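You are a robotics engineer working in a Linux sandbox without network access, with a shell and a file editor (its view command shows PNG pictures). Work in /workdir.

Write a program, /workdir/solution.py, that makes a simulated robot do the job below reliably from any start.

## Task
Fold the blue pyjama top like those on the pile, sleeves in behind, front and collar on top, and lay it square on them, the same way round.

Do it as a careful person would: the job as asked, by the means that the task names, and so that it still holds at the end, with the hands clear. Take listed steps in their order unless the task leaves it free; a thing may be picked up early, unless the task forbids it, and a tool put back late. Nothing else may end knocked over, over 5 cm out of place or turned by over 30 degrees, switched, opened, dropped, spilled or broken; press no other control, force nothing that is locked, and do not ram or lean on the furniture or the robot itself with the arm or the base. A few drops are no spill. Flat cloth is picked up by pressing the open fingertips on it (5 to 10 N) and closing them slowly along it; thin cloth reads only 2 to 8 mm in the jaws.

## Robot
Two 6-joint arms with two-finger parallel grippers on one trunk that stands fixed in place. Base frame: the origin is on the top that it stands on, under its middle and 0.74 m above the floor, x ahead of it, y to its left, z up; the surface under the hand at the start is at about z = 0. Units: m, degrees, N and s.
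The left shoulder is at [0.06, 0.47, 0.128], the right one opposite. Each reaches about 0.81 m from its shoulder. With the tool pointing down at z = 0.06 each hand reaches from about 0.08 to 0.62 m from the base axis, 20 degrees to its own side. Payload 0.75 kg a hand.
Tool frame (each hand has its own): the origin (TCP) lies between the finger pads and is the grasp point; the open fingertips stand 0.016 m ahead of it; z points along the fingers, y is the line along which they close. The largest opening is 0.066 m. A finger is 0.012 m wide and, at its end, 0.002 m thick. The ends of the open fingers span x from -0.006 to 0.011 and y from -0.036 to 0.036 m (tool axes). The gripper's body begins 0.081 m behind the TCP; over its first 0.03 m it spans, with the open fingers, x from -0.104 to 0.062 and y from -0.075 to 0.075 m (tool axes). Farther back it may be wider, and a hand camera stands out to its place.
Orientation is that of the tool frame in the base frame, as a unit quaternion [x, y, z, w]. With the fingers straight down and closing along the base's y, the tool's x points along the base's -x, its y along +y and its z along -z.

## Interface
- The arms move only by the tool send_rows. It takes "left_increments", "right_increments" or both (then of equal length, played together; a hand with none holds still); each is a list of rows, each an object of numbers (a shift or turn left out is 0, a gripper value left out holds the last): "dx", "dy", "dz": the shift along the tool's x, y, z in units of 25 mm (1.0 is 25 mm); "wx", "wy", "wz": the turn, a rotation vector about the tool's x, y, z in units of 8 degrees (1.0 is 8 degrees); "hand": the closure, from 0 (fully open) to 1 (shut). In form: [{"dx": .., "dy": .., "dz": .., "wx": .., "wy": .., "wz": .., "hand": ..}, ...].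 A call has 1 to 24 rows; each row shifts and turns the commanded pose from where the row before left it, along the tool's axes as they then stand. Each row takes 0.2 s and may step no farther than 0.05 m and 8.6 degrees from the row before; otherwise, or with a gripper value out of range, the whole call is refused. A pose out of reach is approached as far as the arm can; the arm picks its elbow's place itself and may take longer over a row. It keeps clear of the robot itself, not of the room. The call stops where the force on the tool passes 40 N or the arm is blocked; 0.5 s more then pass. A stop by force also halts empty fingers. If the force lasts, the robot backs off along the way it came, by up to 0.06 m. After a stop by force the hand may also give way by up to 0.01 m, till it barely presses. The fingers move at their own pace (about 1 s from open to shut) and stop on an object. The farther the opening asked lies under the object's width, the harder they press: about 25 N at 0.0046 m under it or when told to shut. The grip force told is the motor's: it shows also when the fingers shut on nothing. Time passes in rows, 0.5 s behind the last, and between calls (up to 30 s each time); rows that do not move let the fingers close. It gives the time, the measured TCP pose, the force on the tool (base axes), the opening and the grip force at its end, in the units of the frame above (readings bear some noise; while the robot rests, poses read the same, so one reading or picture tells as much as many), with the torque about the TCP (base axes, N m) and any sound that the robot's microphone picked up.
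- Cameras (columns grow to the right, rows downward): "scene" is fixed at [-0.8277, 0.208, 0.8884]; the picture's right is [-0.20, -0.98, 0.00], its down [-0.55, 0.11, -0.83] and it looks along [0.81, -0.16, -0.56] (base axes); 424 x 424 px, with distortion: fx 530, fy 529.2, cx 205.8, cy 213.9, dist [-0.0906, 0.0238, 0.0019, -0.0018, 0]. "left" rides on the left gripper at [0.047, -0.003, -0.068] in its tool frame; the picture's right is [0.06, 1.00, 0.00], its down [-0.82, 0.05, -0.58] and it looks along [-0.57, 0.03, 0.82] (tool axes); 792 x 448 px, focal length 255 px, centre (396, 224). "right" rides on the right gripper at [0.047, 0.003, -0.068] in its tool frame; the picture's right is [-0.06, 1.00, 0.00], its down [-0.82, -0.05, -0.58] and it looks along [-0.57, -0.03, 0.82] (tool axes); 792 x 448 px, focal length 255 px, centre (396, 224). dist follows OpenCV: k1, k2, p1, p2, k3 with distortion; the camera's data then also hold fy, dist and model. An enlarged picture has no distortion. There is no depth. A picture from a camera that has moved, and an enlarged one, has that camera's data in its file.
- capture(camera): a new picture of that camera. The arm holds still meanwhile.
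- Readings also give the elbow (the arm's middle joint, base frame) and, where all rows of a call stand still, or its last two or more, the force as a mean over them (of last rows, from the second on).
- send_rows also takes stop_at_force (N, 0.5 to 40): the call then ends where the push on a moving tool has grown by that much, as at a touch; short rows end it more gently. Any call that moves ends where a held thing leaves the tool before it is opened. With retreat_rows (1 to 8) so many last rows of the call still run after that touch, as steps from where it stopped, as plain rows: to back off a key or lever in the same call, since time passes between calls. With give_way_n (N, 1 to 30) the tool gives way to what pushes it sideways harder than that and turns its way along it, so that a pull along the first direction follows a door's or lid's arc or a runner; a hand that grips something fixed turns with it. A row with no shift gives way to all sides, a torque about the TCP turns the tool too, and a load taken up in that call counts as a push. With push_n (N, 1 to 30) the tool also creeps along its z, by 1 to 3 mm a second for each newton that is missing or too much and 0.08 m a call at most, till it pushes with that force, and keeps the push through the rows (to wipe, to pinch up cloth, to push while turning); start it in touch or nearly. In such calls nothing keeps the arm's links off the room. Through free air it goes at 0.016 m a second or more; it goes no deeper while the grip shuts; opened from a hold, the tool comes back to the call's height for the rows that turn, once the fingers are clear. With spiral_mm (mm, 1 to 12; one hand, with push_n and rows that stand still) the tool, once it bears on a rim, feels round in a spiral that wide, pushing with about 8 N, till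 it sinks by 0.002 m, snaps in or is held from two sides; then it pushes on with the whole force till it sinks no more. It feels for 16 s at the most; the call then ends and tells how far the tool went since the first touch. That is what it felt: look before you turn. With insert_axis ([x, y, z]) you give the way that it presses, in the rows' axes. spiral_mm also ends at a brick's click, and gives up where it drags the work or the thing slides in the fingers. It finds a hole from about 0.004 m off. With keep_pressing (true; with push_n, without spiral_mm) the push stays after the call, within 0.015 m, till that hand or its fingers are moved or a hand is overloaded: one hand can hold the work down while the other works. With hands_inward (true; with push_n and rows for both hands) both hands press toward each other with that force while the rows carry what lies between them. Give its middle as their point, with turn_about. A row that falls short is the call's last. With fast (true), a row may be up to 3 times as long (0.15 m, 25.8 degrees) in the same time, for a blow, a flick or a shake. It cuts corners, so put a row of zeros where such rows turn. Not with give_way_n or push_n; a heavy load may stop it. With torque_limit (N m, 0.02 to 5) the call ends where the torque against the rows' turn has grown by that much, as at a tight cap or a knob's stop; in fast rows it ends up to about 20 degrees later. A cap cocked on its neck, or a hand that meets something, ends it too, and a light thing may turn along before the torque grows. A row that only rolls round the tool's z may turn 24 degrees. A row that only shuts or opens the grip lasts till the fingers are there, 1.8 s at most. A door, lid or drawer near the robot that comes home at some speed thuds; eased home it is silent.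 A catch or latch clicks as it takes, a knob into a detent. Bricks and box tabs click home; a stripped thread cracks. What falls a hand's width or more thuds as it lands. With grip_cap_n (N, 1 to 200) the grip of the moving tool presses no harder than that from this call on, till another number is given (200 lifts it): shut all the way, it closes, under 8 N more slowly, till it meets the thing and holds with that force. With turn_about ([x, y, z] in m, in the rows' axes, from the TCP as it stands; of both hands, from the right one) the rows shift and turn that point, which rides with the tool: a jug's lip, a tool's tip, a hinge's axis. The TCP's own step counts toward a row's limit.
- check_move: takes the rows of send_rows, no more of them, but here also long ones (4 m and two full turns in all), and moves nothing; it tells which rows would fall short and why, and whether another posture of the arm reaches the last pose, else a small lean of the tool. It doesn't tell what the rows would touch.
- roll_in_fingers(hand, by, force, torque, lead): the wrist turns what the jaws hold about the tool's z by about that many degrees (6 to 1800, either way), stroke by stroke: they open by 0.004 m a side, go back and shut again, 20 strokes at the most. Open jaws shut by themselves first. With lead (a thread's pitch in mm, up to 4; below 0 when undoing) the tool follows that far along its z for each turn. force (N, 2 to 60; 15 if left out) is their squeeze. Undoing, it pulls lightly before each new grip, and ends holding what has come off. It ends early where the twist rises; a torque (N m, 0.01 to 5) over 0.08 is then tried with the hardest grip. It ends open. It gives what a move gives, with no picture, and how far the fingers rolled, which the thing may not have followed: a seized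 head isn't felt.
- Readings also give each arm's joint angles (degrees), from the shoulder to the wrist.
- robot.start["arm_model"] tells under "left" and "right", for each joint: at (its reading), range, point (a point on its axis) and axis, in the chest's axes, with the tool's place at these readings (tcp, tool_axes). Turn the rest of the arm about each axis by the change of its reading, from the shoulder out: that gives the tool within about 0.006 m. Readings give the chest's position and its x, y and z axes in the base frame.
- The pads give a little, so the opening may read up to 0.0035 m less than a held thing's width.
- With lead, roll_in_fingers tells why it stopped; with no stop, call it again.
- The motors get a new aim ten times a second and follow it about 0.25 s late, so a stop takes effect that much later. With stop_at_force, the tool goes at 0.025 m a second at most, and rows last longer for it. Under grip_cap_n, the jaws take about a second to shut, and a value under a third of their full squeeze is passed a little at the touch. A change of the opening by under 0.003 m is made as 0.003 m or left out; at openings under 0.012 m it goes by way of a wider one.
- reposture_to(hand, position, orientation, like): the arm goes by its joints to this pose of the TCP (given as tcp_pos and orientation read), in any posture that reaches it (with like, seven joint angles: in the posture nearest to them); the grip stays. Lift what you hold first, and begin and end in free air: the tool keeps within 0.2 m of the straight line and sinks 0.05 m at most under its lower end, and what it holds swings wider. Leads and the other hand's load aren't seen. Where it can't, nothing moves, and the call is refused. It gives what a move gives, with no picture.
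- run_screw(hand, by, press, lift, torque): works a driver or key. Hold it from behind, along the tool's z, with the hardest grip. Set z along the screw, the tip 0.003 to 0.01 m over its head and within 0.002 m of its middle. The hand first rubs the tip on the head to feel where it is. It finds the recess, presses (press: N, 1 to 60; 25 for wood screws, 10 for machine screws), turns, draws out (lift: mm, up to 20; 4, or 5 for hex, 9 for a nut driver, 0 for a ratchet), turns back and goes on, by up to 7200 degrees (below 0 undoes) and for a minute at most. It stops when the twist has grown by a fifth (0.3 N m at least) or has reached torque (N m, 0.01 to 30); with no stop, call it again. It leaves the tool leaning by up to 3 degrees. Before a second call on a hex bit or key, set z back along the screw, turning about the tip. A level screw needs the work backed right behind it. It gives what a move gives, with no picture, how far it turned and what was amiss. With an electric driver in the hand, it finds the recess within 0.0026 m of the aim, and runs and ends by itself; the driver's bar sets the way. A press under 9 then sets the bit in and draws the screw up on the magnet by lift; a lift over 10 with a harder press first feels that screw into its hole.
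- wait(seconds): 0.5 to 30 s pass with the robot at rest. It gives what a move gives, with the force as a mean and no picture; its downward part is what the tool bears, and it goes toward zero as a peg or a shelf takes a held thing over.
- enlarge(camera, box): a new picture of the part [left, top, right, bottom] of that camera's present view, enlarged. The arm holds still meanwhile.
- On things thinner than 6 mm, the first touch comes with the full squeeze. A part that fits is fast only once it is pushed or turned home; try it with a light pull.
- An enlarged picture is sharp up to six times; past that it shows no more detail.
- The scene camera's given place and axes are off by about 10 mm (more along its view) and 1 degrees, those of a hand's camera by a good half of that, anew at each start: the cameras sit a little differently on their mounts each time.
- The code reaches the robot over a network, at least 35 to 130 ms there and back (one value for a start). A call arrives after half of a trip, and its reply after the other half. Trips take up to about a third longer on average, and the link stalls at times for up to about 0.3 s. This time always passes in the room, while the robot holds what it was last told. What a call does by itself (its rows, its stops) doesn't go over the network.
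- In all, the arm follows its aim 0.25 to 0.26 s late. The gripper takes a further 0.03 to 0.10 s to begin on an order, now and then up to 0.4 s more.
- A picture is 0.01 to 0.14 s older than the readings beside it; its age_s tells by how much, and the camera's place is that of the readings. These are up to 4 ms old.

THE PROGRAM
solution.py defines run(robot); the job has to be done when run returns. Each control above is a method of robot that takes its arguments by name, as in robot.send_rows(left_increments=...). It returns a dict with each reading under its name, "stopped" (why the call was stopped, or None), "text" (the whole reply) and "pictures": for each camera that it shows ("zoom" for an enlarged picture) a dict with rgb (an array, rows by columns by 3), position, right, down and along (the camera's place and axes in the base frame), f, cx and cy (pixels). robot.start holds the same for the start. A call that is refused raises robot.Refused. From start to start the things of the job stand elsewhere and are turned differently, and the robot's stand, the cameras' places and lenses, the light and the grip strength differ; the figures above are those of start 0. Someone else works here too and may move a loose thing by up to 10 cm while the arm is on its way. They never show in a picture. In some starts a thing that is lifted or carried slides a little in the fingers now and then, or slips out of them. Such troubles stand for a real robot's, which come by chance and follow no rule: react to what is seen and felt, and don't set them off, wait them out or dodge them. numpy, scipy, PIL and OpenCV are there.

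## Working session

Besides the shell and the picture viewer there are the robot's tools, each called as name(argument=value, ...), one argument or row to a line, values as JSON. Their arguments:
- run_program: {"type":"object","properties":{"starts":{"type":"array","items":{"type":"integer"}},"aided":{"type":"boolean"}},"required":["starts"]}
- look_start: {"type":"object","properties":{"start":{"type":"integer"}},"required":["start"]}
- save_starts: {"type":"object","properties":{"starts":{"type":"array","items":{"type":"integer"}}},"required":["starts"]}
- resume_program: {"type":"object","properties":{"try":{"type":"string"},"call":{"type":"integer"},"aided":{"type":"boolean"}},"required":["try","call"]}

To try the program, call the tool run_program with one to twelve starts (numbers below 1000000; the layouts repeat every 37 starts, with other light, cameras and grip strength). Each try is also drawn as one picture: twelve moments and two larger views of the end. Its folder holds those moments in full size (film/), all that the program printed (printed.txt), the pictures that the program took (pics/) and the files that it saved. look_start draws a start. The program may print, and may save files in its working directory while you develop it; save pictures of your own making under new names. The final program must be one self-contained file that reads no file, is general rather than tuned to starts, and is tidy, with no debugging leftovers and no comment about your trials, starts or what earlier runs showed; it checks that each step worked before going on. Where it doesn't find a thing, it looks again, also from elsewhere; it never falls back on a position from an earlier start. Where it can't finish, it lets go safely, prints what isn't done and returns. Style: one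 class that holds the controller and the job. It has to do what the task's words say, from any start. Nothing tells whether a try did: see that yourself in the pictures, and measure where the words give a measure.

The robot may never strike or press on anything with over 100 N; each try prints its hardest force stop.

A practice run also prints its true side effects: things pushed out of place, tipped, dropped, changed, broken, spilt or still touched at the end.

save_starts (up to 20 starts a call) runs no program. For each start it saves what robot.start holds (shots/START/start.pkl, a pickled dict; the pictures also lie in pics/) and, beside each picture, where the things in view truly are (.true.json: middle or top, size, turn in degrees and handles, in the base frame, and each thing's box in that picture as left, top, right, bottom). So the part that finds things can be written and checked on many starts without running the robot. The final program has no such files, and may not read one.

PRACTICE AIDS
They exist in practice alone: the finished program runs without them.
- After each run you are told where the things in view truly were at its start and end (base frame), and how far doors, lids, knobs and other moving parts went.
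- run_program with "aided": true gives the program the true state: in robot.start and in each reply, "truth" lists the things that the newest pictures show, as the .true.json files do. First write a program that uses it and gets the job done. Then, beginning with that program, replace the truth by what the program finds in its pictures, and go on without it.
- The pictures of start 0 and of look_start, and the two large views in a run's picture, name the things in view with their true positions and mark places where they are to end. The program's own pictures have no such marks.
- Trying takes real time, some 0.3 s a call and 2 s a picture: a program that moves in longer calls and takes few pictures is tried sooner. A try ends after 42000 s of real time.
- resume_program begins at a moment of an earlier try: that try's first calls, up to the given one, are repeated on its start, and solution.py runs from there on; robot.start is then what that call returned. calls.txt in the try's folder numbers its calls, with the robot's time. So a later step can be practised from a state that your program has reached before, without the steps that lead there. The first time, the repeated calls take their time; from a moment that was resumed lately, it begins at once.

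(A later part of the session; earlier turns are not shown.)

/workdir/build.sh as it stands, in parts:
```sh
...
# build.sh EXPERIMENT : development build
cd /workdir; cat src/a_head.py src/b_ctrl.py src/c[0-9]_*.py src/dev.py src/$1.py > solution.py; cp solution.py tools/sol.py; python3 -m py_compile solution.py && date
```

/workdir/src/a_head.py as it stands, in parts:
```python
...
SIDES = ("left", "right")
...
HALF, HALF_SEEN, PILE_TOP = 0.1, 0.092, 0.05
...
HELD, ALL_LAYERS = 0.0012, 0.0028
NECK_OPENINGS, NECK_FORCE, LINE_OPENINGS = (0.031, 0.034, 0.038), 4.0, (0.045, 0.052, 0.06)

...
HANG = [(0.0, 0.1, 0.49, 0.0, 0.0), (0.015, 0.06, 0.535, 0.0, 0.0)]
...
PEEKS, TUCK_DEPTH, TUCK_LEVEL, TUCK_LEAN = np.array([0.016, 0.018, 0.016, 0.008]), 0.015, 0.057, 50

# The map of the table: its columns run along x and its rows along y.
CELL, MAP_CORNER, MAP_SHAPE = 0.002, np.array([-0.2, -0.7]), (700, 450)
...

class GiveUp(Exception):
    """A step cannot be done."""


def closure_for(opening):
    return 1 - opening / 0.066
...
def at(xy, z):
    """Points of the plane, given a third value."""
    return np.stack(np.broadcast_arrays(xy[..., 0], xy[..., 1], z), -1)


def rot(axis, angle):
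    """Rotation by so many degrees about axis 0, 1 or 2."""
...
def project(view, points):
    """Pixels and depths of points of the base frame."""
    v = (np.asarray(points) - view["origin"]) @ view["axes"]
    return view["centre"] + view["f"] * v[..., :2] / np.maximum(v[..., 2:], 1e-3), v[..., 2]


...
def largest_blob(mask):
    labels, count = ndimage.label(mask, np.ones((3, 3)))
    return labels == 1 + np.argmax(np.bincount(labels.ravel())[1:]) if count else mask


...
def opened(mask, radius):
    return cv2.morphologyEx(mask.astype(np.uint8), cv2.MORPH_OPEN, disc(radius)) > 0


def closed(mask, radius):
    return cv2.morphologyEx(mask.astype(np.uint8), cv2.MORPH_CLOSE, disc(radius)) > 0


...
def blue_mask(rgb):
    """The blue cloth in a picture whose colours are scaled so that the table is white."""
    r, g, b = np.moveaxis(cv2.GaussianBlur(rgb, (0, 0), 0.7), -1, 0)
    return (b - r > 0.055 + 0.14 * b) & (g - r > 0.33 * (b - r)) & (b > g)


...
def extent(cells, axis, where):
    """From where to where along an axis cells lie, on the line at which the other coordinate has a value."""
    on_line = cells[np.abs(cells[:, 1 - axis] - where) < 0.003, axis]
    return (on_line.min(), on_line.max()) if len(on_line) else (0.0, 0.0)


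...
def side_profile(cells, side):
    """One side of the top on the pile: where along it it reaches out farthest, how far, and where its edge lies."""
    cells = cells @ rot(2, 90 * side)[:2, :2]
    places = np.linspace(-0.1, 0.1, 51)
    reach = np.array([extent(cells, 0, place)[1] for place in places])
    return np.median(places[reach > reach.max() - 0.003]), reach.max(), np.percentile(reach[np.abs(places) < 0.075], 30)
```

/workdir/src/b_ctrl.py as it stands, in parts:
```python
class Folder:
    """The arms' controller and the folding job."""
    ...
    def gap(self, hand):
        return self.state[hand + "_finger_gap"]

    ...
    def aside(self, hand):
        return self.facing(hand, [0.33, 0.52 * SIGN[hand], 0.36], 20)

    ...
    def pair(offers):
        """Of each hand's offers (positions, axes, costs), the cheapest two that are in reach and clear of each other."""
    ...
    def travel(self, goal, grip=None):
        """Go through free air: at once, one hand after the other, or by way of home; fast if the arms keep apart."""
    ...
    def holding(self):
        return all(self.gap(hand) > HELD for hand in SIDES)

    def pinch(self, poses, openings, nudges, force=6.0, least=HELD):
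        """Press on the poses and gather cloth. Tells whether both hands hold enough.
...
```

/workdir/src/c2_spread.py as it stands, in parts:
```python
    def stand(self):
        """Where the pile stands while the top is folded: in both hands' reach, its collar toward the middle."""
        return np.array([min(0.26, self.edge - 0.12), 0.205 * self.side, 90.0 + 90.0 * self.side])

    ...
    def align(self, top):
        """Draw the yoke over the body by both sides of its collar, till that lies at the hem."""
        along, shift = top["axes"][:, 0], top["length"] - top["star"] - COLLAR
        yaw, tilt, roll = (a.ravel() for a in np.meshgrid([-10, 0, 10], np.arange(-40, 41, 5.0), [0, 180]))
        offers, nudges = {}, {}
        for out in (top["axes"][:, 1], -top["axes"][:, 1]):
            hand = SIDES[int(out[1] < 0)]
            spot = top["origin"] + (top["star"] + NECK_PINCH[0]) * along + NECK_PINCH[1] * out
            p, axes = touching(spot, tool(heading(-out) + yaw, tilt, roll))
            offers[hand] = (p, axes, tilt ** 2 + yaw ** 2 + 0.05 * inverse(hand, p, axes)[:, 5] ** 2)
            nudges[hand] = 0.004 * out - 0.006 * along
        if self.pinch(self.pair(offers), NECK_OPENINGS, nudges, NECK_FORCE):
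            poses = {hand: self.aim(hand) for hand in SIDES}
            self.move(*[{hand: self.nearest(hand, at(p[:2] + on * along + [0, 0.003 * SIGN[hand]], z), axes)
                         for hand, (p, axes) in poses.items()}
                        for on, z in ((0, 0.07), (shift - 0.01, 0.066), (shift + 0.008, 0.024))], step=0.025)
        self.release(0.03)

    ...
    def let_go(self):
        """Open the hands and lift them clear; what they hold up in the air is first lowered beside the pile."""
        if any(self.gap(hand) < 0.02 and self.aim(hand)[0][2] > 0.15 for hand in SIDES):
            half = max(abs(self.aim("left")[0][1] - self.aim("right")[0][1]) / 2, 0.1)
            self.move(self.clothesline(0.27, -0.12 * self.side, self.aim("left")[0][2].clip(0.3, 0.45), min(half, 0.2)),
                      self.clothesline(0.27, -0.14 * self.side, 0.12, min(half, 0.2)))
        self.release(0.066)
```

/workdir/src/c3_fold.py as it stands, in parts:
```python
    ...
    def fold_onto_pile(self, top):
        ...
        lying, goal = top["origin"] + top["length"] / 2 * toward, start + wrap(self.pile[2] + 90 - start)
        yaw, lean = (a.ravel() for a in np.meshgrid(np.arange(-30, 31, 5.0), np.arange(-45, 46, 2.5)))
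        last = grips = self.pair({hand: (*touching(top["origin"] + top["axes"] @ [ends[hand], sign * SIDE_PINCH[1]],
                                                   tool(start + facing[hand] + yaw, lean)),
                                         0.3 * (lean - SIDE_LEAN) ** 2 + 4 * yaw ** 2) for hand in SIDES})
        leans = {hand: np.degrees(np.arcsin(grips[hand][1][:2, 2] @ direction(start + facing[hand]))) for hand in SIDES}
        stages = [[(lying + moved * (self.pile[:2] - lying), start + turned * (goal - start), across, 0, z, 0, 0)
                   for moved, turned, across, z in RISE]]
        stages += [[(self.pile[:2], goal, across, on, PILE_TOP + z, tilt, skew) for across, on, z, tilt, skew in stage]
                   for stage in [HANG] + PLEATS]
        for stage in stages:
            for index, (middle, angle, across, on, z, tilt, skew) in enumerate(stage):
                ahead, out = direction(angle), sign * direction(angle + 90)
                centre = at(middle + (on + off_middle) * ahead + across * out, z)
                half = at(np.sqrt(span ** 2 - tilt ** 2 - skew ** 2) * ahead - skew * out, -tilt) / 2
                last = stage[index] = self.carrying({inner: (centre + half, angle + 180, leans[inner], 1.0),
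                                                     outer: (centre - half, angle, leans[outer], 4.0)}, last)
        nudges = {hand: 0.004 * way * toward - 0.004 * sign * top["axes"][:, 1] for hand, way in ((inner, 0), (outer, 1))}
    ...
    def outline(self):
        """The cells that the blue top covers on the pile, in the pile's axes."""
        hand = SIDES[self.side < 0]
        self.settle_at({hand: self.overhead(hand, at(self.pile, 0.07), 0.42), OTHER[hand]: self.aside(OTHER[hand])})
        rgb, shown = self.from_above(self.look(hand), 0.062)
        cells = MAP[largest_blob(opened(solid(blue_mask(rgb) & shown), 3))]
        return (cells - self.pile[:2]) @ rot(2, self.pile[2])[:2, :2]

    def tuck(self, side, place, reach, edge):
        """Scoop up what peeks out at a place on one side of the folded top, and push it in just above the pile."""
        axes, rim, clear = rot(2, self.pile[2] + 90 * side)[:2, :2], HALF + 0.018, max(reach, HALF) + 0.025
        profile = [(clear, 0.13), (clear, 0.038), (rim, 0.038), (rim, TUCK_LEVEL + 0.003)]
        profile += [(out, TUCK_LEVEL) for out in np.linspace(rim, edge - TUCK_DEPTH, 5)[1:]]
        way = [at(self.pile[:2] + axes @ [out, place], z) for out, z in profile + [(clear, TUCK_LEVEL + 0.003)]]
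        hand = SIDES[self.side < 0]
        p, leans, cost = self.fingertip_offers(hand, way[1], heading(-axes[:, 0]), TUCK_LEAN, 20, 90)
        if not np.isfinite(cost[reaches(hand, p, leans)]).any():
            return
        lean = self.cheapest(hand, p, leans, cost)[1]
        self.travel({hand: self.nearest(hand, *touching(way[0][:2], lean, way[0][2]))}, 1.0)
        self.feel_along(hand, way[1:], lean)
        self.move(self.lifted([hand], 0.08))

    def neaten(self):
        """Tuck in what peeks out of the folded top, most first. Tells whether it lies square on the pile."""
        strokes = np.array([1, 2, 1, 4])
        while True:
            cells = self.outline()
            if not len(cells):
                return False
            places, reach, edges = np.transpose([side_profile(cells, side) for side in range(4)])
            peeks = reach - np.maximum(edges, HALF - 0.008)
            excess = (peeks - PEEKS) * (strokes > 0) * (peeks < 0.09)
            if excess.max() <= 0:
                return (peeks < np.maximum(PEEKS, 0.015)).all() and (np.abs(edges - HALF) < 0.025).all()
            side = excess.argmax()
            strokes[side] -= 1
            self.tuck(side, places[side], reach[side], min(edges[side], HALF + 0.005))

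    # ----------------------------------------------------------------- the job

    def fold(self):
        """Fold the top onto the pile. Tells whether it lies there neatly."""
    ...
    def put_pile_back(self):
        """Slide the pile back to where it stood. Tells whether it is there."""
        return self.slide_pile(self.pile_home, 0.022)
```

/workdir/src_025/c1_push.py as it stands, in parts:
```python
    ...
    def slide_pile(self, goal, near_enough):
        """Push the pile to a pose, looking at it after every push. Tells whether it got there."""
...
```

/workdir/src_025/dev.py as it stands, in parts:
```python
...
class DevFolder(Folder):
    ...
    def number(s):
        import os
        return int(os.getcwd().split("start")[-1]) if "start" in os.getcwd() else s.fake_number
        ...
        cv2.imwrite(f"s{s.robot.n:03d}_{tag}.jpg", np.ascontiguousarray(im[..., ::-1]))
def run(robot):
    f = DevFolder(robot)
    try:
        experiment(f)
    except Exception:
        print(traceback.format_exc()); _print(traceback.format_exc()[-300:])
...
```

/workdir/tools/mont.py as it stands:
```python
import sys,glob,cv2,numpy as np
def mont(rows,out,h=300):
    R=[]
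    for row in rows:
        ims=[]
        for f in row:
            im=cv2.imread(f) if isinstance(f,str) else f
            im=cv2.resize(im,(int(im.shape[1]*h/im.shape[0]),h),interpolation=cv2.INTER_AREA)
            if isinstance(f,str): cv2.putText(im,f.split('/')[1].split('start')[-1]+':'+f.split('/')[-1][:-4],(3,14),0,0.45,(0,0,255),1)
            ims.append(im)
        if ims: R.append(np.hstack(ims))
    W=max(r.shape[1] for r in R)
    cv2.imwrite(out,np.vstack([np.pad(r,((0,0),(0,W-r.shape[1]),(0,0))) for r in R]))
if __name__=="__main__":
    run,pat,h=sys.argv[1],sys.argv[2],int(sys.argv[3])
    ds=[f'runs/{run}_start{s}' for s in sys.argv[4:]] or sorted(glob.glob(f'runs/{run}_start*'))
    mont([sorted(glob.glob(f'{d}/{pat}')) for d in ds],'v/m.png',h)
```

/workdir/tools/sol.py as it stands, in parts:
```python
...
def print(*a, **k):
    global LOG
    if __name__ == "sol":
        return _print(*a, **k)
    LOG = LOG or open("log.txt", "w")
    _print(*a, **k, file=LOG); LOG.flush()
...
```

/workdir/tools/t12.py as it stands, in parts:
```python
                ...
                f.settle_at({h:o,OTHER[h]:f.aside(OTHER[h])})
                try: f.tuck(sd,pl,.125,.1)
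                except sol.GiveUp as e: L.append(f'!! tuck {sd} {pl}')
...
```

```bash
cd /workdir && python3 tools/pk.py 027 'heap*,L*,A*' 330 a 240 && grep -E "stretch|pinch|truth|TOP" runs/027_start240/log.txt | cut -c1-260
```

```text
      truth [[0.16, 0.276, 0.004], [0.206, 0.072, 0.002], [0.145, 0.165, 0.001], [0.128, 0.175, 0.001]] [0.224, 0.16, 0.002] 0.102 [[0.06, 0.181, 0.032], [0.194, 0.065, 0.035], [0.242, 0.159, 0.01], [0.106, 0.295, 0.011]]
      truth [[0.16, 0.276, 0.004], [0.206, 0.072, 0.002], [0.145, 0.165, 0.001], [0.128, 0.175, 0.001]] [0.224, 0.16, 0.002] 0.102 [[0.06, 0.181, 0.032], [0.194, 0.065, 0.035], [0.242, 0.159, 0.01], [0.106, 0.295, 0.011]]
[pinch True] #191 t=198.7 wall=454 | l [0.095 0.278 0.016] e[ 0. -0. -0.] F[-1.1, 0.1, 0.3] g3.2 | r [0.205 0.08  0.019] e[ 0. -0.  0.] F[-1.6, -4.1, 0.0] g4.3
[stretch True] #197 t=206.3 wall=814 | l [0.321 0.461 0.418] e[ 1. -1. -2.] F[1.0, -1.5, -2.7] g2.9 | r [ 0.32  -0.237  0.423] e[ 0. -5.  3.] F[3.7, 5.9, 3.1] g4.1
      truth [[0.312, 0.493, 0.349], [0.322, -0.239, 0.408], [0.334, 0.001, 0.269], [0.347, 0.324, 0.281]] [0.329, 0.165, 0.235] 0.439 [[0.315, 0.5, 0.349], [0.316, -0.244, 0.417], [0.355, -0.243, 0.412], [0.353, 0.474, 0.38]]
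      truth [[0.234, 0.416, 0.006], [0.263, -0.096, 0.034], [0.378, 0.006, 0.002], [0.372, 0.329, 0.005]] [0.413, 0.168, 0.006] 0.044 [[0.218, -0.089, 0.007], [0.478, 0.038, 0.003], [0.459, 0.311, 0.002], [0.233, 0.415, 0.003]]
TOP {'origin': [0.24, 0.168], 'axes': [[0.999, -0.037], [0.037, 0.999]], 'length': 0.232, 'star': 0.061}
[pinch True] #213 t=233.1 wall=1341 | l [0.375 0.257 0.017] e[-2.  1.  1.] F[-1.1, 0.3, 7.0] g3.2 | r [0.378 0.081 0.022] e[-2.  3. -1.] F[5.9, 9.1, 7.4] g4.9
      truth [[0.285, 0.394, 0.006], [0.298, -0.075, 0.033], [0.432, 0.01, 0.012], [0.437, 0.324, 0.006]] [0.47, 0.164, 0.006] 0.044 [[0.255, -0.058, 0.007], [0.362, -0.081, 0.001], [0.478, 0.297, 0.002], [0.283, 0.392, 0.003]]
TOP None
      truth [[0.285, 0.394, 0.006], [0.298, -0.075, 0.033], [0.432, 0.01, 0.012], [0.437, 0.324, 0.006]] [0.47, 0.164, 0.006] 0.044 [[0.255, -0.058, 0.007], [0.362, -0.081, 0.001], [0.478, 0.297, 0.002], [0.283, 0.392, 0.003]]
[pinch True] #236 t=265.3 wall=1794 | l [0.316 0.405 0.013] e[-2.  1.  3.] F[-4.5, 5.8, 13.7] g4.3 | r [ 0.304 -0.077  0.02 ] e[-1.  4.  2.] F[0.5, 0.2, 5.6] g4.6
[stretch True] #242 t=275.0 wall=2094 | l [0.319 0.463 0.421] e[-1.  1.  1.] F[-0.7, -2.3, -4.8] g4.1 | r [ 0.318 -0.231  0.425] e[-2.  1.  5.] F[3.0, 3.9, 4.8] g4.1
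      truth [[0.331, 0.466, 0.406], [0.312, -0.212, 0.441], [0.334, -0.143, 0.293], [0.34, 0.186, 0.227]] [0.338, 0.012, 0.216] 0.448 [[0.311, 0.462, 0.398], [0.313, -0.237, 0.401], [0.349, -0.219, 0.415], [0.334, 0.468, 0.403]]
      truth [[0.28, 0.418, 0.001], [0.206, -0.029, 0.005], [0.352, -0.106, 0.022], [0.4, 0.189, 0.005]] [0.411, 0.017, 0.006] 0.065 [[0.233, -0.106, 0.043], [0.491, -0.11, 0.014], [0.298, 0.42, 0.009], [0.24, 0.415, 0.012]]
TOP None
      truth [[0.28, 0.418, 0.001], [0.206, -0.029, 0.005], [0.352, -0.106, 0.022], [0.4, 0.189, 0.005]] [0.411, 0.017, 0.006] 0.065 [[0.233, -0.106, 0.043], [0.491, -0.11, 0.014], [0.298, 0.42, 0.009], [0.24, 0.415, 0.012]]
[pinch True] #266 t=308.5 wall=2733 | l [0.261 0.421 0.018] e[-1.  1.  4.] F[0.8, -1.8, 6.4] g8.1 | r [ 0.473 -0.096  0.018] e[-1.  1. -1.] F[1.8, 1.6, 6.1] g2.3
[stretch True] #272 t=316.1 wall=2944 | l [0.319 0.46  0.426] e[-1. -2.  6.] F[3.1, -5.9, 3.3] g7.2 | r [ 0.32  -0.228  0.425] e[-0.  4.  5.] F[4.3, 8.1, 4.5] g2.3
      truth [[0.331, 0.459, 0.412], [0.285, -0.092, 0.004], [0.322, -0.037, 0.149], [0.311, 0.236, 0.288]] [0.3, 0.103, 0.193] 0.44 [[0.318, -0.233, 0.414], [0.336, -0.219, 0.414], [0.341, 0.459, 0.418], [0.308, 0.463, 0.421]]
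      truth [[0.375, 0.441, 0.001], [0.279, -0.076, 0.002], [0.172, -0.027, 0.001], [0.319, 0.236, 0.001]] [0.213, 0.104, 0.003] 0.067 [[0.124, -0.111, 0.031], [0.445, -0.1, 0.002], [0.419, 0.393, 0.015], [0.372, 0.451, 0.01]]
TOP None
      truth [[0.375, 0.441, 0.001], [0.279, -0.076, 0.002], [0.172, -0.027, 0.001], [0.319, 0.236, 0.001]] [0.213, 0.104, 0.003] 0.067 [[0.124, -0.111, 0.031], [0.445, -0.1, 0.002], [0.419, 0.393, 0.015], [0.372, 0.451, 0.01]]
[pinch True] #296 t=350.6 wall=3257 | l [0.371 0.443 0.013] e[-3.  2.  2.] F[-1.4, 1.7, 8.0] g5.8 | r [ 0.125 -0.101  0.023] e[ 4. -1.  3.] F[1.8, 0.5, 7.1] g2.6
[stretch True] #302 t=359.6 wall=3351 | l [0.317 0.465 0.422] e[-3.  3.  2.] F[-1.8, -1.9, -4.7] g5.5 | r [ 0.322 -0.232  0.428] e[2. 0. 8.] F[3.4, 4.6, 4.4] g2.6
      truth [[0.327, 0.463, 0.413], [0.336, -0.257, 0.22], [0.324, -0.144, 0.329], [0.292, 0.179, 0.241]] [0.299, 0.002, 0.238] 0.431 [[0.304, 0.465, 0.421], [0.325, -0.283, 0.241], [0.334, -0.285, 0.228], [0.331, 0.464, 0.415]]
      truth [[0.256, 0.459, 0.007], [0.363, -0.246, 0.042], [0.321, -0.12, 0.029], [0.357, 0.181, 0.001]] [0.368, 0.011, 0.002] 0.076 [[0.223, 0.467, 0.009], [0.334, -0.264, 0.057], [0.511, -0.114, 0.009], [0.259, 0.463, 0.01]]
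TOP None
```

View /workdir/v/a.png

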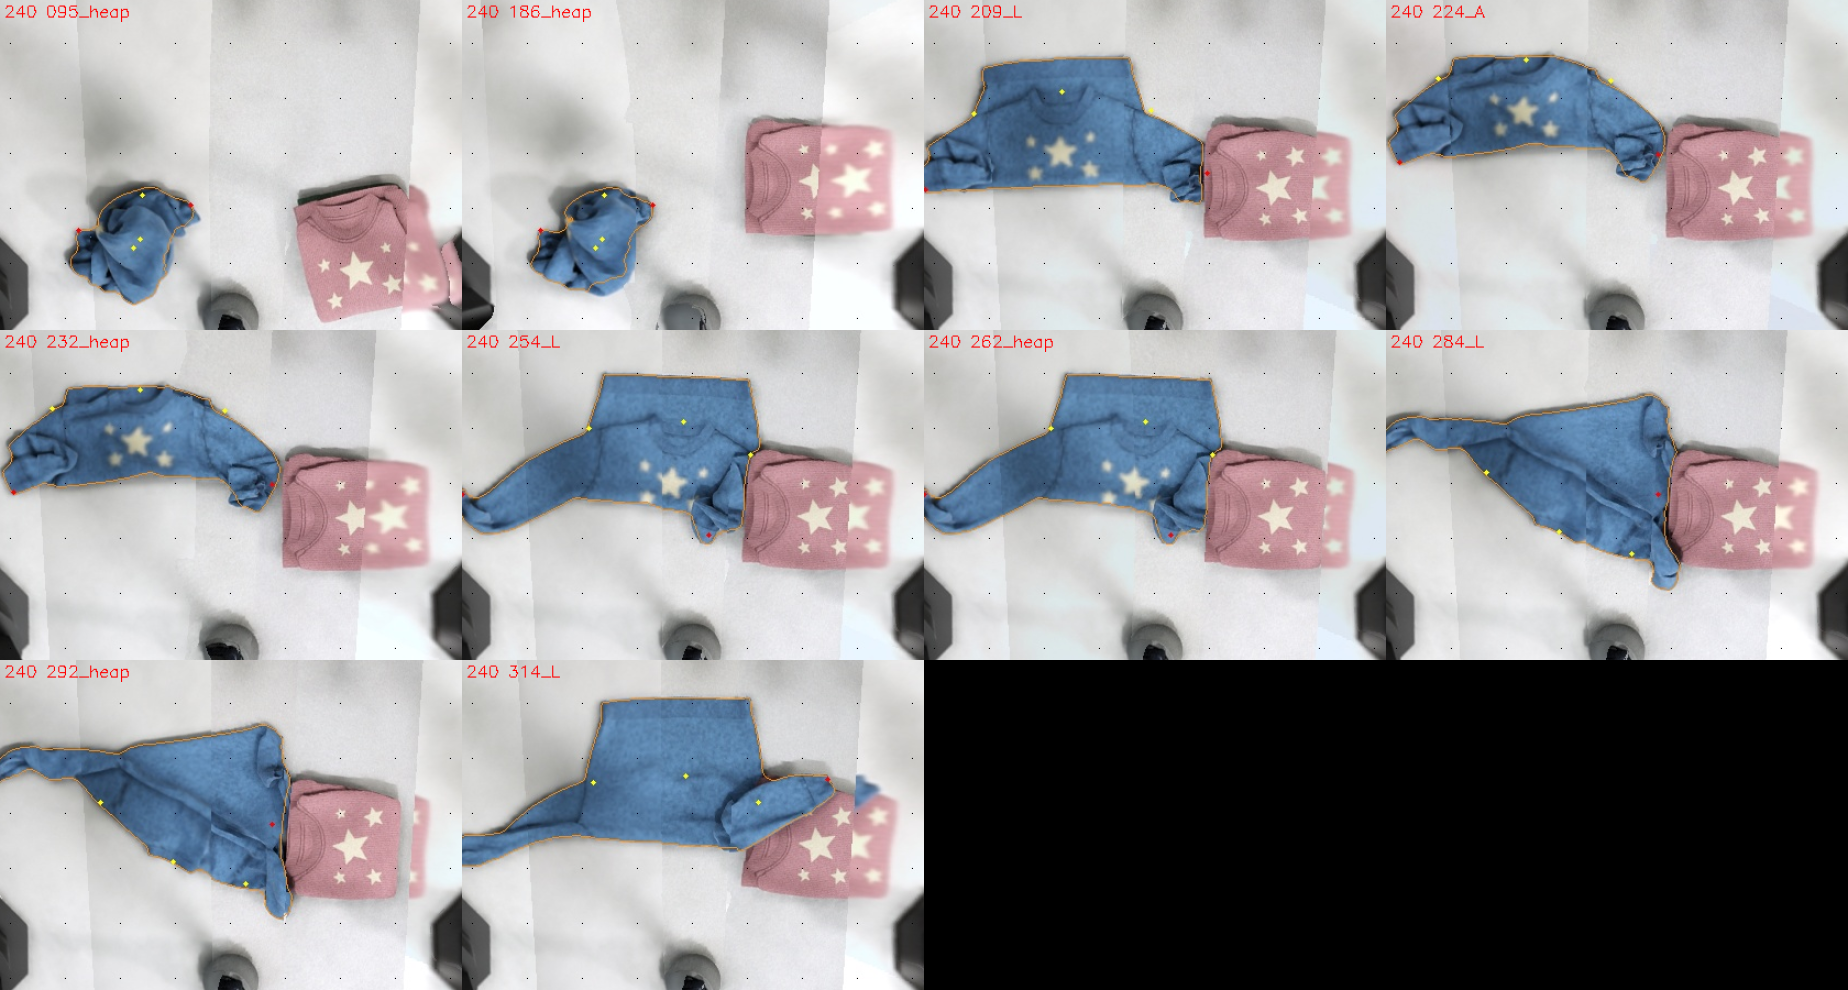

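```bash
cd /workdir && cat src/e18.py; grep -n -A6 "^HANG" src_025/a_head.py; for s in $(ls runs | grep ^025 | sed 's/.*start//'); do echo $s $(grep RESULT runs/025_start$s/log.txt | head -1 | cut -c1-150); done
```

```text
V1 = dict(HANG=[(0.0, 0.1, 0.49, 0.0, 0.0), (0.015, 0.05, 0.535, 0.0, 0.0)],
          PLEATS=[[(0.02, 0.05, 0.5, 0.0, 0.0), (0.05, 0.05, 0.42, 0.0, 0.0)],
          [(0.02, 0.04, 0.31, -0.006, 0.0), (-0.05, 0.025, 0.26, -0.012, -0.01), (-0.135, 0.01, 0.205, -0.012, -0.03)],
          [(-0.1, 0.01, 0.195, -0.01, -0.024), (-0.022, 0.008, 0.17, -0.005, -0.012)], PLEATS[3]])
V2 = dict(PLEATS=[[(0.02, 0.06, 0.5, 0.0, 0.0), (0.07, 0.06, 0.41, 0.0, 0.0)],
          [(-0.03, 0.055, 0.29, 0.0, -0.005), (-0.132, 0.04, 0.205, 0.0, -0.015)],
          [(-0.1, 0.04, 0.185, 0.0, -0.012), (-0.035, 0.035, 0.15, 0.0, -0.006)], [(0.035, 0.015, 0.105, 0.0, 0.0)] + PLEATS[3][1:]])
VARS = [dict(), V1, V2]
PRONGS = dict(TUCK_DEPTH=0.008, TUCK_LEAN=25, TUCK_ROLL=0, TUCK_OPENING=0.025, TUCK_LEVEL=0.056)
STARTS = [226, 223, 227, 231, 255, 263, 232, 225, 238, 269, 240, 246]
PLAN = {n: {**VARS[k % 3], **(PRONGS if k % 2 else {})} for k, n in enumerate(STARTS)}
def experiment(f):
    V = PLAN.get(f.number(), {}); globals().update(V); print(V); f.tag = "heap"
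    n = []; tuck = DevFolder.tuck
    DevFolder.tuck = lambda s, *a: (n.append(1), tuck(s, *a))
    print("NEAT", f.fold())
    if n: f.finish()
64:HANG = [(0.0, 0.1, 0.49, 0.0, 0.0), (0.015, 0.06, 0.535, 0.0, 0.0)]
65-PLEATS = [[(0.025, 0.06, 0.5, 0.0, 0.0), (0.08, 0.06, 0.41, 0.0, 0.0)],
66-          [(0.03, 0.045, 0.31, 0.0, 0.0), (-0.03, 0.035, 0.26, 0.0, -0.005), (-0.135, 0.02, 0.205, 0.0, -0.015)],
67-          [(-0.1, 0.014, 0.195, 0.0, -0.012), (-0.022, 0.01, 0.17, 0.0, -0.006)],
68-          [(0.045, 0.006, 0.11, 0.0, 0.0), (0.078, 0.006, 0.06, 0.0, 0.0), (0.086, 0.006, 0.04, 0.0, 0.0)]]
69-SIDE_LEAN, SWEEP = 35, 0.015
70-TUCK_DEPTH, TUCK_LEAN, TUCK_ROLL, TUCK_OPENING, TUCK_LEVEL, PEEK = 0.015, 50, 90, 0.0, 0.057, 0.008
223 RESULT corners [[-96, 101], [-75, -99], [94, -99], [102, 92]] own [[15, -52], [72, -67], [57, 29], [-60, 78], [2, 90]] centre [[-1, -28]] 0.066 top 0.
225 RESULT corners [[-88, 96], [-48, -121], [96, -97], [108, 92]] own [[-37, 34], [29, -68], [69, 50], [-44, 79], [1, 88]] centre [[2, -13]] 0.067 top 0.0
226 RESULT corners [[-106, 91], [-71, -120], [97, -95], [61, 100]] own [[-49, -47], [40, -90], [69, 55], [-65, 88], [9, 93]] centre [[-4, -33]] 0.068 top
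227 RESULT corners [[-98, 112], [-110, -76], [97, -93], [111, 90]] own [[-40, 8], [13, -67], [83, 37], [-92, 84], [22, 95]] centre [[-6, -13]] 0.065 top 0
231 RESULT corners [[-81, -94], [90, -102], [111, 84], [-88, 96]] own [[-67, -25], [33, -60], [70, 52], [-43, 72], [9, 88]] centre [[2, -19]] 0.067 top 0.
232 RESULT corners [[-79, -74], [91, -92], [113, 92], [-100, 103]] own [[-26, -19], [65, -60], [68, 44], [-71, 101], [17, 95]] centre [[6, -3]] 0.067 top
238 RESULT corners [[-97, 119], [-67, -94], [90, -98], [100, 90]] own [[-45, 76], [-2, -36], [76, 57], [-73, 114], [36, 104]] centre [[1, 3]] 0.067 top 0.
240 RESULT corners [[-110, 102], [-58, -108], [99, -102], [90, 98]] own [[-54, 55], [37, -78], [78, 46], [-89, 109], [18, 102]] centre [[-4, -7]] 0.065 to
246 RESULT corners [[-102, 92], [-85, -77], [102, -94], [104, 98]] own [[-17, 4], [9, -45], [67, 55], [-75, 88], [23, 99]] centre [[2, -11]] 0.067 top 0.0
255 RESULT corners [[-101, 80], [-71, -130], [101, -92], [51, 98]] own [[-45, -38], [75, -64], [42, 47], [-68, 76], [-1, 82]] centre [[-8, -38]] 0.072 top
263 RESULT corners [[-117, 88], [-92, -78], [102, -98], [108, 94]] own [[-23, -43], [12, -41], [83, 50], [-89, 87], [13, 95]] centre [[1, -17]] 0.066 top
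269 RESULT corners [[-91, 99], [-51, -118], [94, -102], [109, 91]] own [[14, 84], [39, -67], [71, 48], [-45, 96], [20, 93]] centre [[9, -9]] 0.066 top 0.0
```

View /workdir/v/b.png

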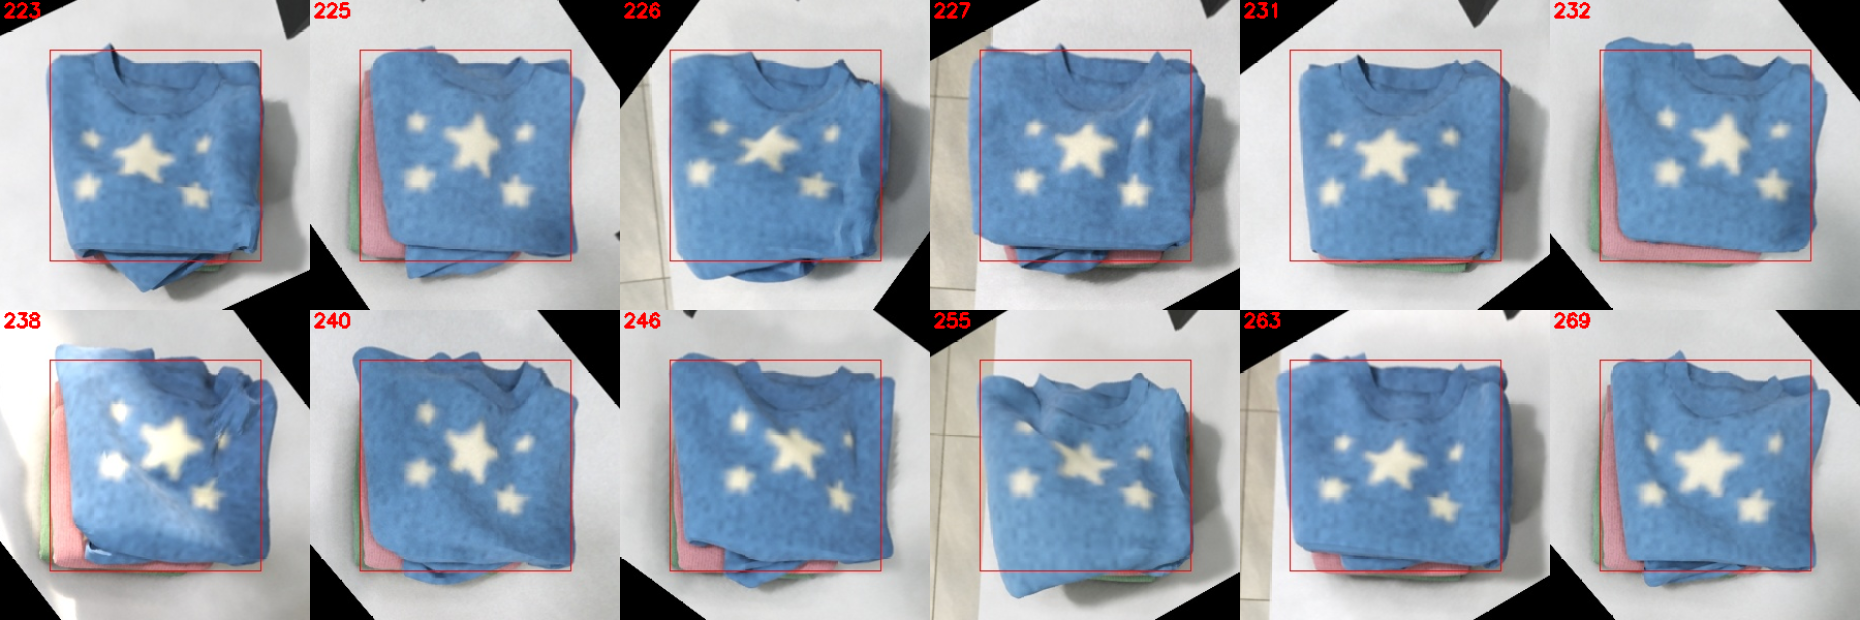

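```bash
cd /workdir && cat > tools/edges.py <<'E'
"""edges.py RUN k [starts]: outline of the packet in the pile's frame from the k-th end view (mm)"""
import sys,glob,pickle,re; sys.path.insert(0,'/workdir/tools')
from sol import *
BS=(0,3,6,10,12,16,18,19,23,24,34,35)
def measure(f):
    views,pile,tp,b=pickle.load(open(f,'rb')); v=views[0]
    g=np.stack(np.meshgrid(np.arange(-170,170),np.arange(-170,170)),-1)*0.001
    yaw=tp[2] if np.any(tp) else pile[2]
    px=project(v,at(g@rot(2,yaw)[:2,:2].T+pile[:2],0.064))[0].astype('f4')
    rgb=cv2.remap(v['rgb'].astype('f4')/v['white'],px,None,cv2.INTER_LINEAR)
    m=largest_blob(opened(ndimage.binary_fill_holes(closed(opened(blue_mask(rgb),1),14)),3)); c=g[m]
    # shift so that the outline's diagonal extremes agree with the truth
    d=np.zeros(2)
    if b:
        tc=(np.array(b['corners'])[:,:2]-tp[:2])@rot(2,tp[2])[:2,:2]; rim=cv2.convexHull(c.astype('f4'))[:,0]
        for _ in range(5): d=d+np.median([t-(rim+d)[np.linalg.norm(rim+d-t,axis=1).argmin()] for t in tc],0)
    c=c+d
    ex=lambda ax,w:np.array(extent(c,ax,w))*1000
    r=dict(far=[ex(0,y)[0] for y in (-.07,0,.06)],near=[ex(0,y)[1] for y in (-.07,0,.06)],fold=[ex(1,x)[0] for x in (-.05,0,.07)],collar=[ex(1,x)[1] for x in (-.07,0,.07)],box=np.r_[c.min(0),c.max(0)]*1000,d=d*1000)
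    return r,b
if __name__=="__main__":
    run,k=sys.argv[1],int(sys.argv[2])
    for s in sys.argv[3:] or [d.split('start')[-1] for d in sorted(glob.glob(f'/workdir/runs/{run}_start*'))]:
        fs=sorted(glob.glob(f'/workdir/runs/{run}_start{s}/v*.pkl'))
        if not fs: print(s,'none'); continue
        r,b=measure(fs[min(k,len(fs)-1)])
        print(s,'B' if int(s)%37 in BS else 'A',*[f"{a} {' '.join(f'{x:4.0f}' for x in v)} |" for a,v in r.items()],b and b['top_z'])
E
echo 027; python3 tools/edges.py 027 0 226 231 232 269 223 255 225 227 263 238 246; echo 025; python3 tools/edges.py 025 0 226 231 232 269 223 255 225 240 227 263 238 246; echo 024;  python3 tools/edges.py 024 0; cat src/e17.py; grep -n -A6 "^HANG" src_024/a_head.py
```

```text
027
226 A far  -94  -97  -96 | near  101  104  108 | fold  -99 -108  -95 | collar  104   95   95 | box  -97 -109  108  111 | d    3   -2 | 0.098
231 A far  -82  -93  -97 | near  102  102  100 | fold -111 -113  -96 | collar   87   89   96 | box  -97 -119  103  100 | d    3   -3 | 0.092
232 B far  -68  -84  -95 | near  106  103  110 | fold  -95  -98  -92 | collar  101   98   98 | box  -98 -103  110  113 | d   -2    2 | 0.093
269 B far  -82  -92 -102 | near  113  111  112 | fold -110 -113  -91 | collar  100   93   90 | box -103 -115  114  104 | d   -4    1 | 0.097
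223 A far  -93 -104 -102 | near  111  101   96 | fold -119 -135  -99 | collar   88   88   94 | box -107 -139  112   97 | d    2   -4 | 0.102
255 A far  -82  -98 -106 | near  106  108  110 | fold  -97 -113  -96 | collar  103   98   95 | box -106 -119  111  103 | d    1   -2 | 0.094
225 B far  -73  -87  -92 | near  105   97  104 | fold  -94  -90  -91 | collar   97   84   94 | box  -97  -98  105  103 | d   -2   -2 | 0.098
227 A far -102 -112 -102 | near  110  111  106 | fold -108 -107  -95 | collar   77   86   93 | box -112 -118  111   94 | d    3   -3 | 0.097
263 A far -100 -103 -105 | near  112  107   99 | fold -121 -100  -92 | collar   82   85   96 | box -106 -121  112  101 | d    2   -3 | 0.093
238 B far  -65  -84 -100 | near  115  109  113 | fold -107 -100 -100 | collar   87   88   92 | box -100 -113  115  103 | d   -1   -2 | 0.101
246 B far  -71  -92 -103 | near  123  100  101 | fold -121 -117 -101 | collar   79   86   96 | box -104 -127  124  103 | d   -7   -1 | 0.095
025
226 A far -101 -107 -106 | near   95  108  108 | fold -117 -122  -98 | collar  101   94   90 | box -107 -122  109  103 | d    0   -0 | 0.102
231 A far  -85  -93  -95 | near  100  109  110 | fold  -97  -97  -94 | collar   93   91   97 | box  -95  -98  111  102 | d    1    2 | 0.096
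232 B far  -81  -87  -95 | near  111  110  122 | fold  -83  -86  -93 | collar  118   99   98 | box  -97  -93  122  118 | d   -0   -0 | 0.094
269 B far  -76  -84  -88 | near  109  108  124 | fold -115 -108 -100 | collar  108   99   91 | box  -90 -115  124  115 | d    0    1 | 0.095
223 A far  -88 -100 -105 | near  104  104  105 | fold -100 -131  -95 | collar   99   91   92 | box -106 -134  107  109 | d    2   -3 | 0.096
255 A far  -91  -98 -105 | near  106  101   97 | fold -127 -113 -109 | collar   85   75   79 | box -105 -131  106   90 | d    2   -4 | 0.11
225 B far  -72  -83  -89 | near  110  105  119 | fold -119 -115  -97 | collar  103   92   92 | box  -90 -119  119  108 | d   -0   -1 | 0.096
240 B far  -89  -96 -101 | near  108  107  111 | fold -111 -114  -98 | collar  112  110   98 | box -109 -116  111  117 | d   -1   -2 | 0.094
227 A far -110 -114 -113 | near  106  110  117 | fold -110 -111  -90 | collar  104   99  103 | box -114 -114  117  110 | d    2   -1 | 0.09
263 A far  -99 -108 -113 | near  113  116  113 | fold -101 -102  -97 | collar  108   97   97 | box -115 -103  116  109 | d    3   -3 | 0.096
238 B far  -74  -88  -94 | near  106  105  113 | fold  -95  -91  -97 | collar  115  109   98 | box -103  -97  113  119 | d   -8   -1 | 0.095
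246 B far  -87  -93 -101 | near  115  111  116 | fold -106 -110  -94 | collar  112   95   99 | box -103 -117  118  113 | d   -1    0 | 0.096
024
223 A far -107 -115 -113 | near  112  106  109 | fold -106  -93  -90 | collar   95   94   92 | box -115 -107  118   98 | d   -0   -2 | 0.095
225 B far  -81  -95 -102 | near  118  109  112 | fold -123 -112  -99 | collar  104   99   92 | box -103 -123  119  105 | d   -1   -0 | 0.098
226 A far -100 -115 -112 | near  110  108  113 | fold -122 -109  -94 | collar  115  105   97 | box -118 -122  117  116 | d    1    2 | 0.093
227 A far  -94 -109 -115 | near  113  115  111 | fold -136 -147 -101 | collar   87   93   98 | box -115 -147  116  100 | d   -2    3 | 0.091
231 A far  -83 -100 -110 | near  105  109  110 | fold -113 -119  -92 | collar  107   93   95 | box -112 -120  110  107 | d   -1    3 | 0.096
232 B far  -74  -91 -105 | near  115  114  121 | fold -111 -107  -91 | collar  110  105   93 | box -109 -112  121  116 | d   -1    3 | 0.09
238 B far  -82 -105 -120 | near  116  112  121 | fold -120 -109  -98 | collar   81  100   89 | box -120 -120  121  102 | d   -3   -2 | 0.089
255 A far  -90 -104 -116 | near  112  114  114 | fold -101  -98  -92 | collar   98   93   97 | box -117 -102  115  112 | d    0   -3 | 0.094
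260 A far -110 -123 -126 | near  101   94   98 | fold -108 -102  -91 | collar   94   96   95 | box -128 -111  106   97 | d   -3   -1 | 0.099
262 B far  -78  -91 -102 | near  113  110  114 | fold -107  -97  -95 | collar   99   96   91 | box -104 -107  115  115 | d   -2   -1 | 0.09
263 A far -104 -114 -114 | near  111  113  113 | fold -111  -99  -94 | collar  101   91   93 | box -116 -115  115  104 | d    2   -3 | 0.092
264 A far  -97 -110 -117 | near  122  117  109 | fold -116 -117  -96 | collar   93   93   93 | box -117 -125  125   99 | d    1    1 | 0.089
VARS = [dict(FLARE=0), dict(FLARE=12), dict(FLARE=25)]
STARTS = [226, 223, 227, 231, 255, 263, 232, 225, 238, 262, 260, 264]
PLAN = {n: VARS[k % 3] for k, n in enumerate(STARTS)}
def pat(f):
    h = SIDES[f.side < 0]; axes = rot(2, f.pile[2])[:2, :2]
    for a, u in ((0.06, -0.075), (-0.04, -0.075), (0.075, 0.0)):
        p, R = f.cheapest(h, *f.fingertip_offers(h, at(f.pile[:2] + axes @ [a, u], 0.056), f.pile[2] + 90, 0, 10))
        f.travel({h: f.nearest(h, p + 0.07 * UP, R)}, 0.25); f.move({h: (p, R)}, step=0.03); f.show("pat"); f.move(f.lifted([h], 0.07))
def experiment(f):
    V = PLAN.get(f.number(), {}); globals().update(V); print(V); f.tag = "heap"; DevFolder.neaten = DevFolder.outline
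    f.fold()
    if f.number() % 2: pat(f); f.finish()
64:HANG = [(0.0, 0.1, 0.48, 0.0, 0.0), (0.0, 0.075, 0.52, 0.0, 0.0)]
65-PLEATS = [[(0.02, 0.075, 0.5, 0.0, 0.0), (0.09, 0.07, 0.415, 0.0, 0.0)],
66-          [(-0.04, 0.035, 0.29, 0.0, -0.005), (-0.132, 0.02, 0.215, 0.01, -0.015)],
67-          [(-0.1, 0.014, 0.205, 0.01, -0.012), (-0.022, 0.008, 0.175, 0.006, -0.006)],
68-          [(0.048, 0.004, 0.115, 0.0, 0.0), (0.083, 0.004, 0.06, 0.0, 0.0), (0.092, 0.004, 0.04, 0.0, 0.0)]]
69-SIDE_LEAN, FLARE = 35, 10
70-SWEEP, TUCK_DEPTH, TUCK_LEAN = 0.015, 0.012, 40
```

```bash
cd /workdir && cp -r src src_027 && python3 - <<'E'
import re
def sub(f,a,b):
    s=open(f).read(); assert s.count(a)==1,(f,a,s.count(a)); open(f,'w').write(s.replace(a,b))
H='src/a_head.py'
s=open(H).read()
i=s.index('HANG = ['); j=s.index('# The map of the table')
s=s[:i]+'''HANG = [(-0.008, 0.1, 0.49, 0.0, 0.0), (0.007, 0.06, 0.535, 0.0, 0.0)]
PLEATS = [[(0.017, 0.06, 0.5, 0.0, 0.0), (0.072, 0.06, 0.41, 0.0, 0.0)],
          [(0.01, 0.045, 0.32, 0.005, -0.005), (-0.05, 0.032, 0.27, 0.01, -0.01), (-0.142, 0.012, 0.207, 0.01, -0.016)],
          [(-0.108, 0.01, 0.195, 0.01, -0.013), (-0.03, 0.006, 0.168, 0.007, -0.005)],
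          [(0.037, 0.004, 0.11, 0.003, 0.002), (0.068, 0.003, 0.06, 0.0, 0.004), (0.075, 0.003, 0.042, 0.0, 0.004)]]
SIDE_LEAN, SWEEP = 35, 0.015

# Hands that reach out lean away from the robot, so what hangs from them comes down farther out by this much.
DRIFT = np.array([0.0055, 0.0])

# How far cloth may peek out on each side of the folded top before it is tucked in; how deep, and at what lean.
PEEKS, TUCK_DEPTH, TUCK_LEAN = np.array([0.016, 0.018, 0.016, 0.008]), 0.015, 50

# Successive strokes on one side: how far beside the peak each is made, and at what height.
STROKES = [(0.0, 0.058), (-0.012, 0.059), (0.012, 0.058), (0.0, 0.063), (-0.006, 0.057)]

'''+s[j:]
s=s.replace('''class GiveUp(Exception):
    """A step cannot be done."""


''','')
s=s.replace("NECK_OPENINGS, NECK_FORCE, LINE_OPENINGS = (0.031, 0.034, 0.038), 4.0,","NECK_OPENINGS, NECK_FORCE, LINE_OPENINGS = (0.032, 0.035, 0.037), 4.0,")
open(H,'w').write(s)
for f in ('b_ctrl','c1_push','c2_spread','c3_fold'):
    s=open(f'src/{f}.py').read(); open(f'src/{f}.py','w').write(s.replace('GiveUp','RuntimeError'))
s=open('src/dev.py').read(); open('src/dev.py','w').write('\nGiveUp = RuntimeError'+s)
C='src/c2_spread.py'
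sub(C,'''        if self.pinch(self.pair(offers), NECK_OPENINGS, nudges, NECK_FORCE):
''','''        if self.pinch(self.pair(offers), NECK_OPENINGS, nudges, NECK_FORCE, ALL_LAYERS) or self.holding():
''')
C='src/c3_fold.py'
sub(C,"stages += [[(self.pile[:2], goal, across, on, PILE_TOP + z, tilt, skew) for across, on, z, tilt, skew in stage]\n                   for stage in [HANG] + PLEATS]",
"stages += [[(self.pile[:2] - DRIFT, goal, across, on, PILE_TOP + z, tilt, skew)\n                    for across, on, z, tilt, skew in stage] for stage in [HANG] + PLEATS]")
sub(C,'''    def tuck(self, side, place, reach, edge):''','''    def tuck(self, side, place, reach, edge, level):''')
sub(C,'''(rim, TUCK_LEVEL + 0.003)]
        profile += [(out, TUCK_LEVEL) for out''','''(rim, level + 0.003)]
        profile += [(out, level) for out''')
sub(C,"[(clear, TUCK_LEVEL + 0.003)]","[(clear, level + 0.003)]")
s=open(C).read(); i=s.index('    def neaten(self)'); j=s.index('    # ----------------------------------------------------------------- the job')
s=s[:i]+'''    def neaten(self):
        """Tuck in what peeks out of the folded top, unless that shoves it along. Tells whether it lies square."""
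        strokes, first = [STROKES[:count] for count in (1, 2, 1, 5)], None
        while True:
            cells = self.outline()
            if not len(cells):
                return False
            places, reach, edges = np.transpose([side_profile(cells, side) for side in range(4)])
            first = edges if first is None else first
            peeks = reach - np.maximum(edges, HALF - 0.008)
            worth = np.array([len(left) > 0 for left in strokes]) & (peeks < 0.09) & (np.roll(edges - first, 2) < 0.01)
            excess = (peeks - PEEKS) * worth
            if excess.max() <= 0:
                return (peeks < np.maximum(PEEKS, 0.015)).all() and (np.abs(edges - HALF) < 0.025).all()
            side = excess.argmax()
            beside, level = strokes[side].pop(0)
            self.tuck(side, places[side] + beside, reach[side], min(edges[side], HALF + 0.005), level)

'''+s[j:]
s=s.replace('''        return self.slide_pile(self.pile_home, 0.022)
''','''        return self.pile_home is None or self.slide_pile(self.pile_home, 0.022)

    def withdraw(self):
        """Let go of whatever the hands still hold, and take them out of the way."""
        if min(self.gap(hand) for hand in SIDES) < 0.05:
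            self.let_go()
        self.travel({hand: self.aside(hand) for hand in SIDES})
        return True

    def work(self):
        """Do the job, and tell what is left undone."""
        for step, lack in ((self.fold, "The blue top does not lie neatly on the pile"),
                           (self.withdraw, "The hands are not clear"),
                           (self.put_pile_back, "The pile is not back in its place"),
                           (self.withdraw, "The hands are not clear")):
            try:
                if not step():
                    print(f"{lack}.")
            except (RuntimeError, self.robot.Refused) as trouble:
                print(f"{lack}: {trouble}.")
''')
open(C,'w').write(s)
sub('src/c1_push.py',"np.array([min(0.26, self.edge - 0.12), 0.205","np.array([min(0.265 - 0.008 * self.side, self.edge - 0.12), 0.205")
open('src/z_run.py','w').write('''

def run(robot):
    Folder(robot).work()
''')
open('src/e21.py','w').write('''def skewed(k):
    w = [[0, 0], [0.5, 1, 1], [0.8, 0.3], [0, 0, 0]]
    return dict(PLEATS=[[(a, o, z, t, sk + k * u) for (a, o, z, t, sk), u in zip(st, ws)] for st, ws in zip(PLEATS, w)])
VARS = [skewed(0.0), skewed(-0.018), skewed(-0.036)]
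STARTS = [232, 225, 238, 269, 240, 246, 262, 241, 228, 223, 255, 231]
PLAN = {n: VARS[k % 3] for k, n in enumerate(STARTS)}
def experiment(f):
    V = PLAN.get(f.number(), {}); globals().update(V); print(V); f.tag = "heap"
    n = []; tuck = DevFolder.tuck
    DevFolder.tuck = lambda s, *a: (n.append(1), tuck(s, *a))
    print("NEAT", f.fold())
    if n: f.finish()
''')
sub('tools/t12.py','f.tuck(sd,pl,.125,.1)','f.tuck(sd,pl,.125,.1,.058)')
E
cat > final.sh <<'E'
#!/bin/bash
# final.sh : the build without development aids
cd /workdir; cat src/a_head.py src/b_ctrl.py src/c[0-9]_*.py src/z_run.py > solution.py; python3 -m py_compile solution.py && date
E
chmod +x final.sh; ./build.sh e21; python3 -c "print([s%37 for s in [232, 225, 238, 269, 240, 246, 262, 241, 228, 223, 255, 231]])"
(VAR=2 python3 tools/t12.py 0 3 6 10 12 16 18 19 23 > /tmp/o1 2>&1 &  VAR=2 python3 tools/t12.py 1 4 5 33 9 22 2 24 34 > /tmp/o2 2>&1; wait); cut -c1-330 /tmp/o1 /tmp/o2
```

```text
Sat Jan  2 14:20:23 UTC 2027
[10, 3, 16, 10, 18, 24, 3, 19, 6, 1, 33, 9]
Traceback (most recent call last):
  File "/workdir/tools/t12.py", line 6, in <module>
    if os.environ.get('VAR'): sol.__dict__.update(sol.VARS[int(os.environ['VAR'])])
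                                                  ^^^^^^^^
AttributeError: module 'sol' has no attribute 'VARS'. Did you mean: 'STARS'?
Traceback (most recent call last):
  File "/workdir/tools/t12.py", line 6, in <module>
    if os.environ.get('VAR'): sol.__dict__.update(sol.VARS[int(os.environ['VAR'])])
                                                  ^^^^^^^^
AttributeError: module 'sol' has no attribute 'VARS'. Did you mean: 'STARS'?Traceback (most recent call last):
  File "<stdin>", line 89, in <module>
  File "<stdin>", line 3, in sub
AssertionError: ('src/c1_push.py', 'np.array([min(0.26, self.edge - 0.12), 0.205', 0)
cat: src/e21.py: No such file or directory
```

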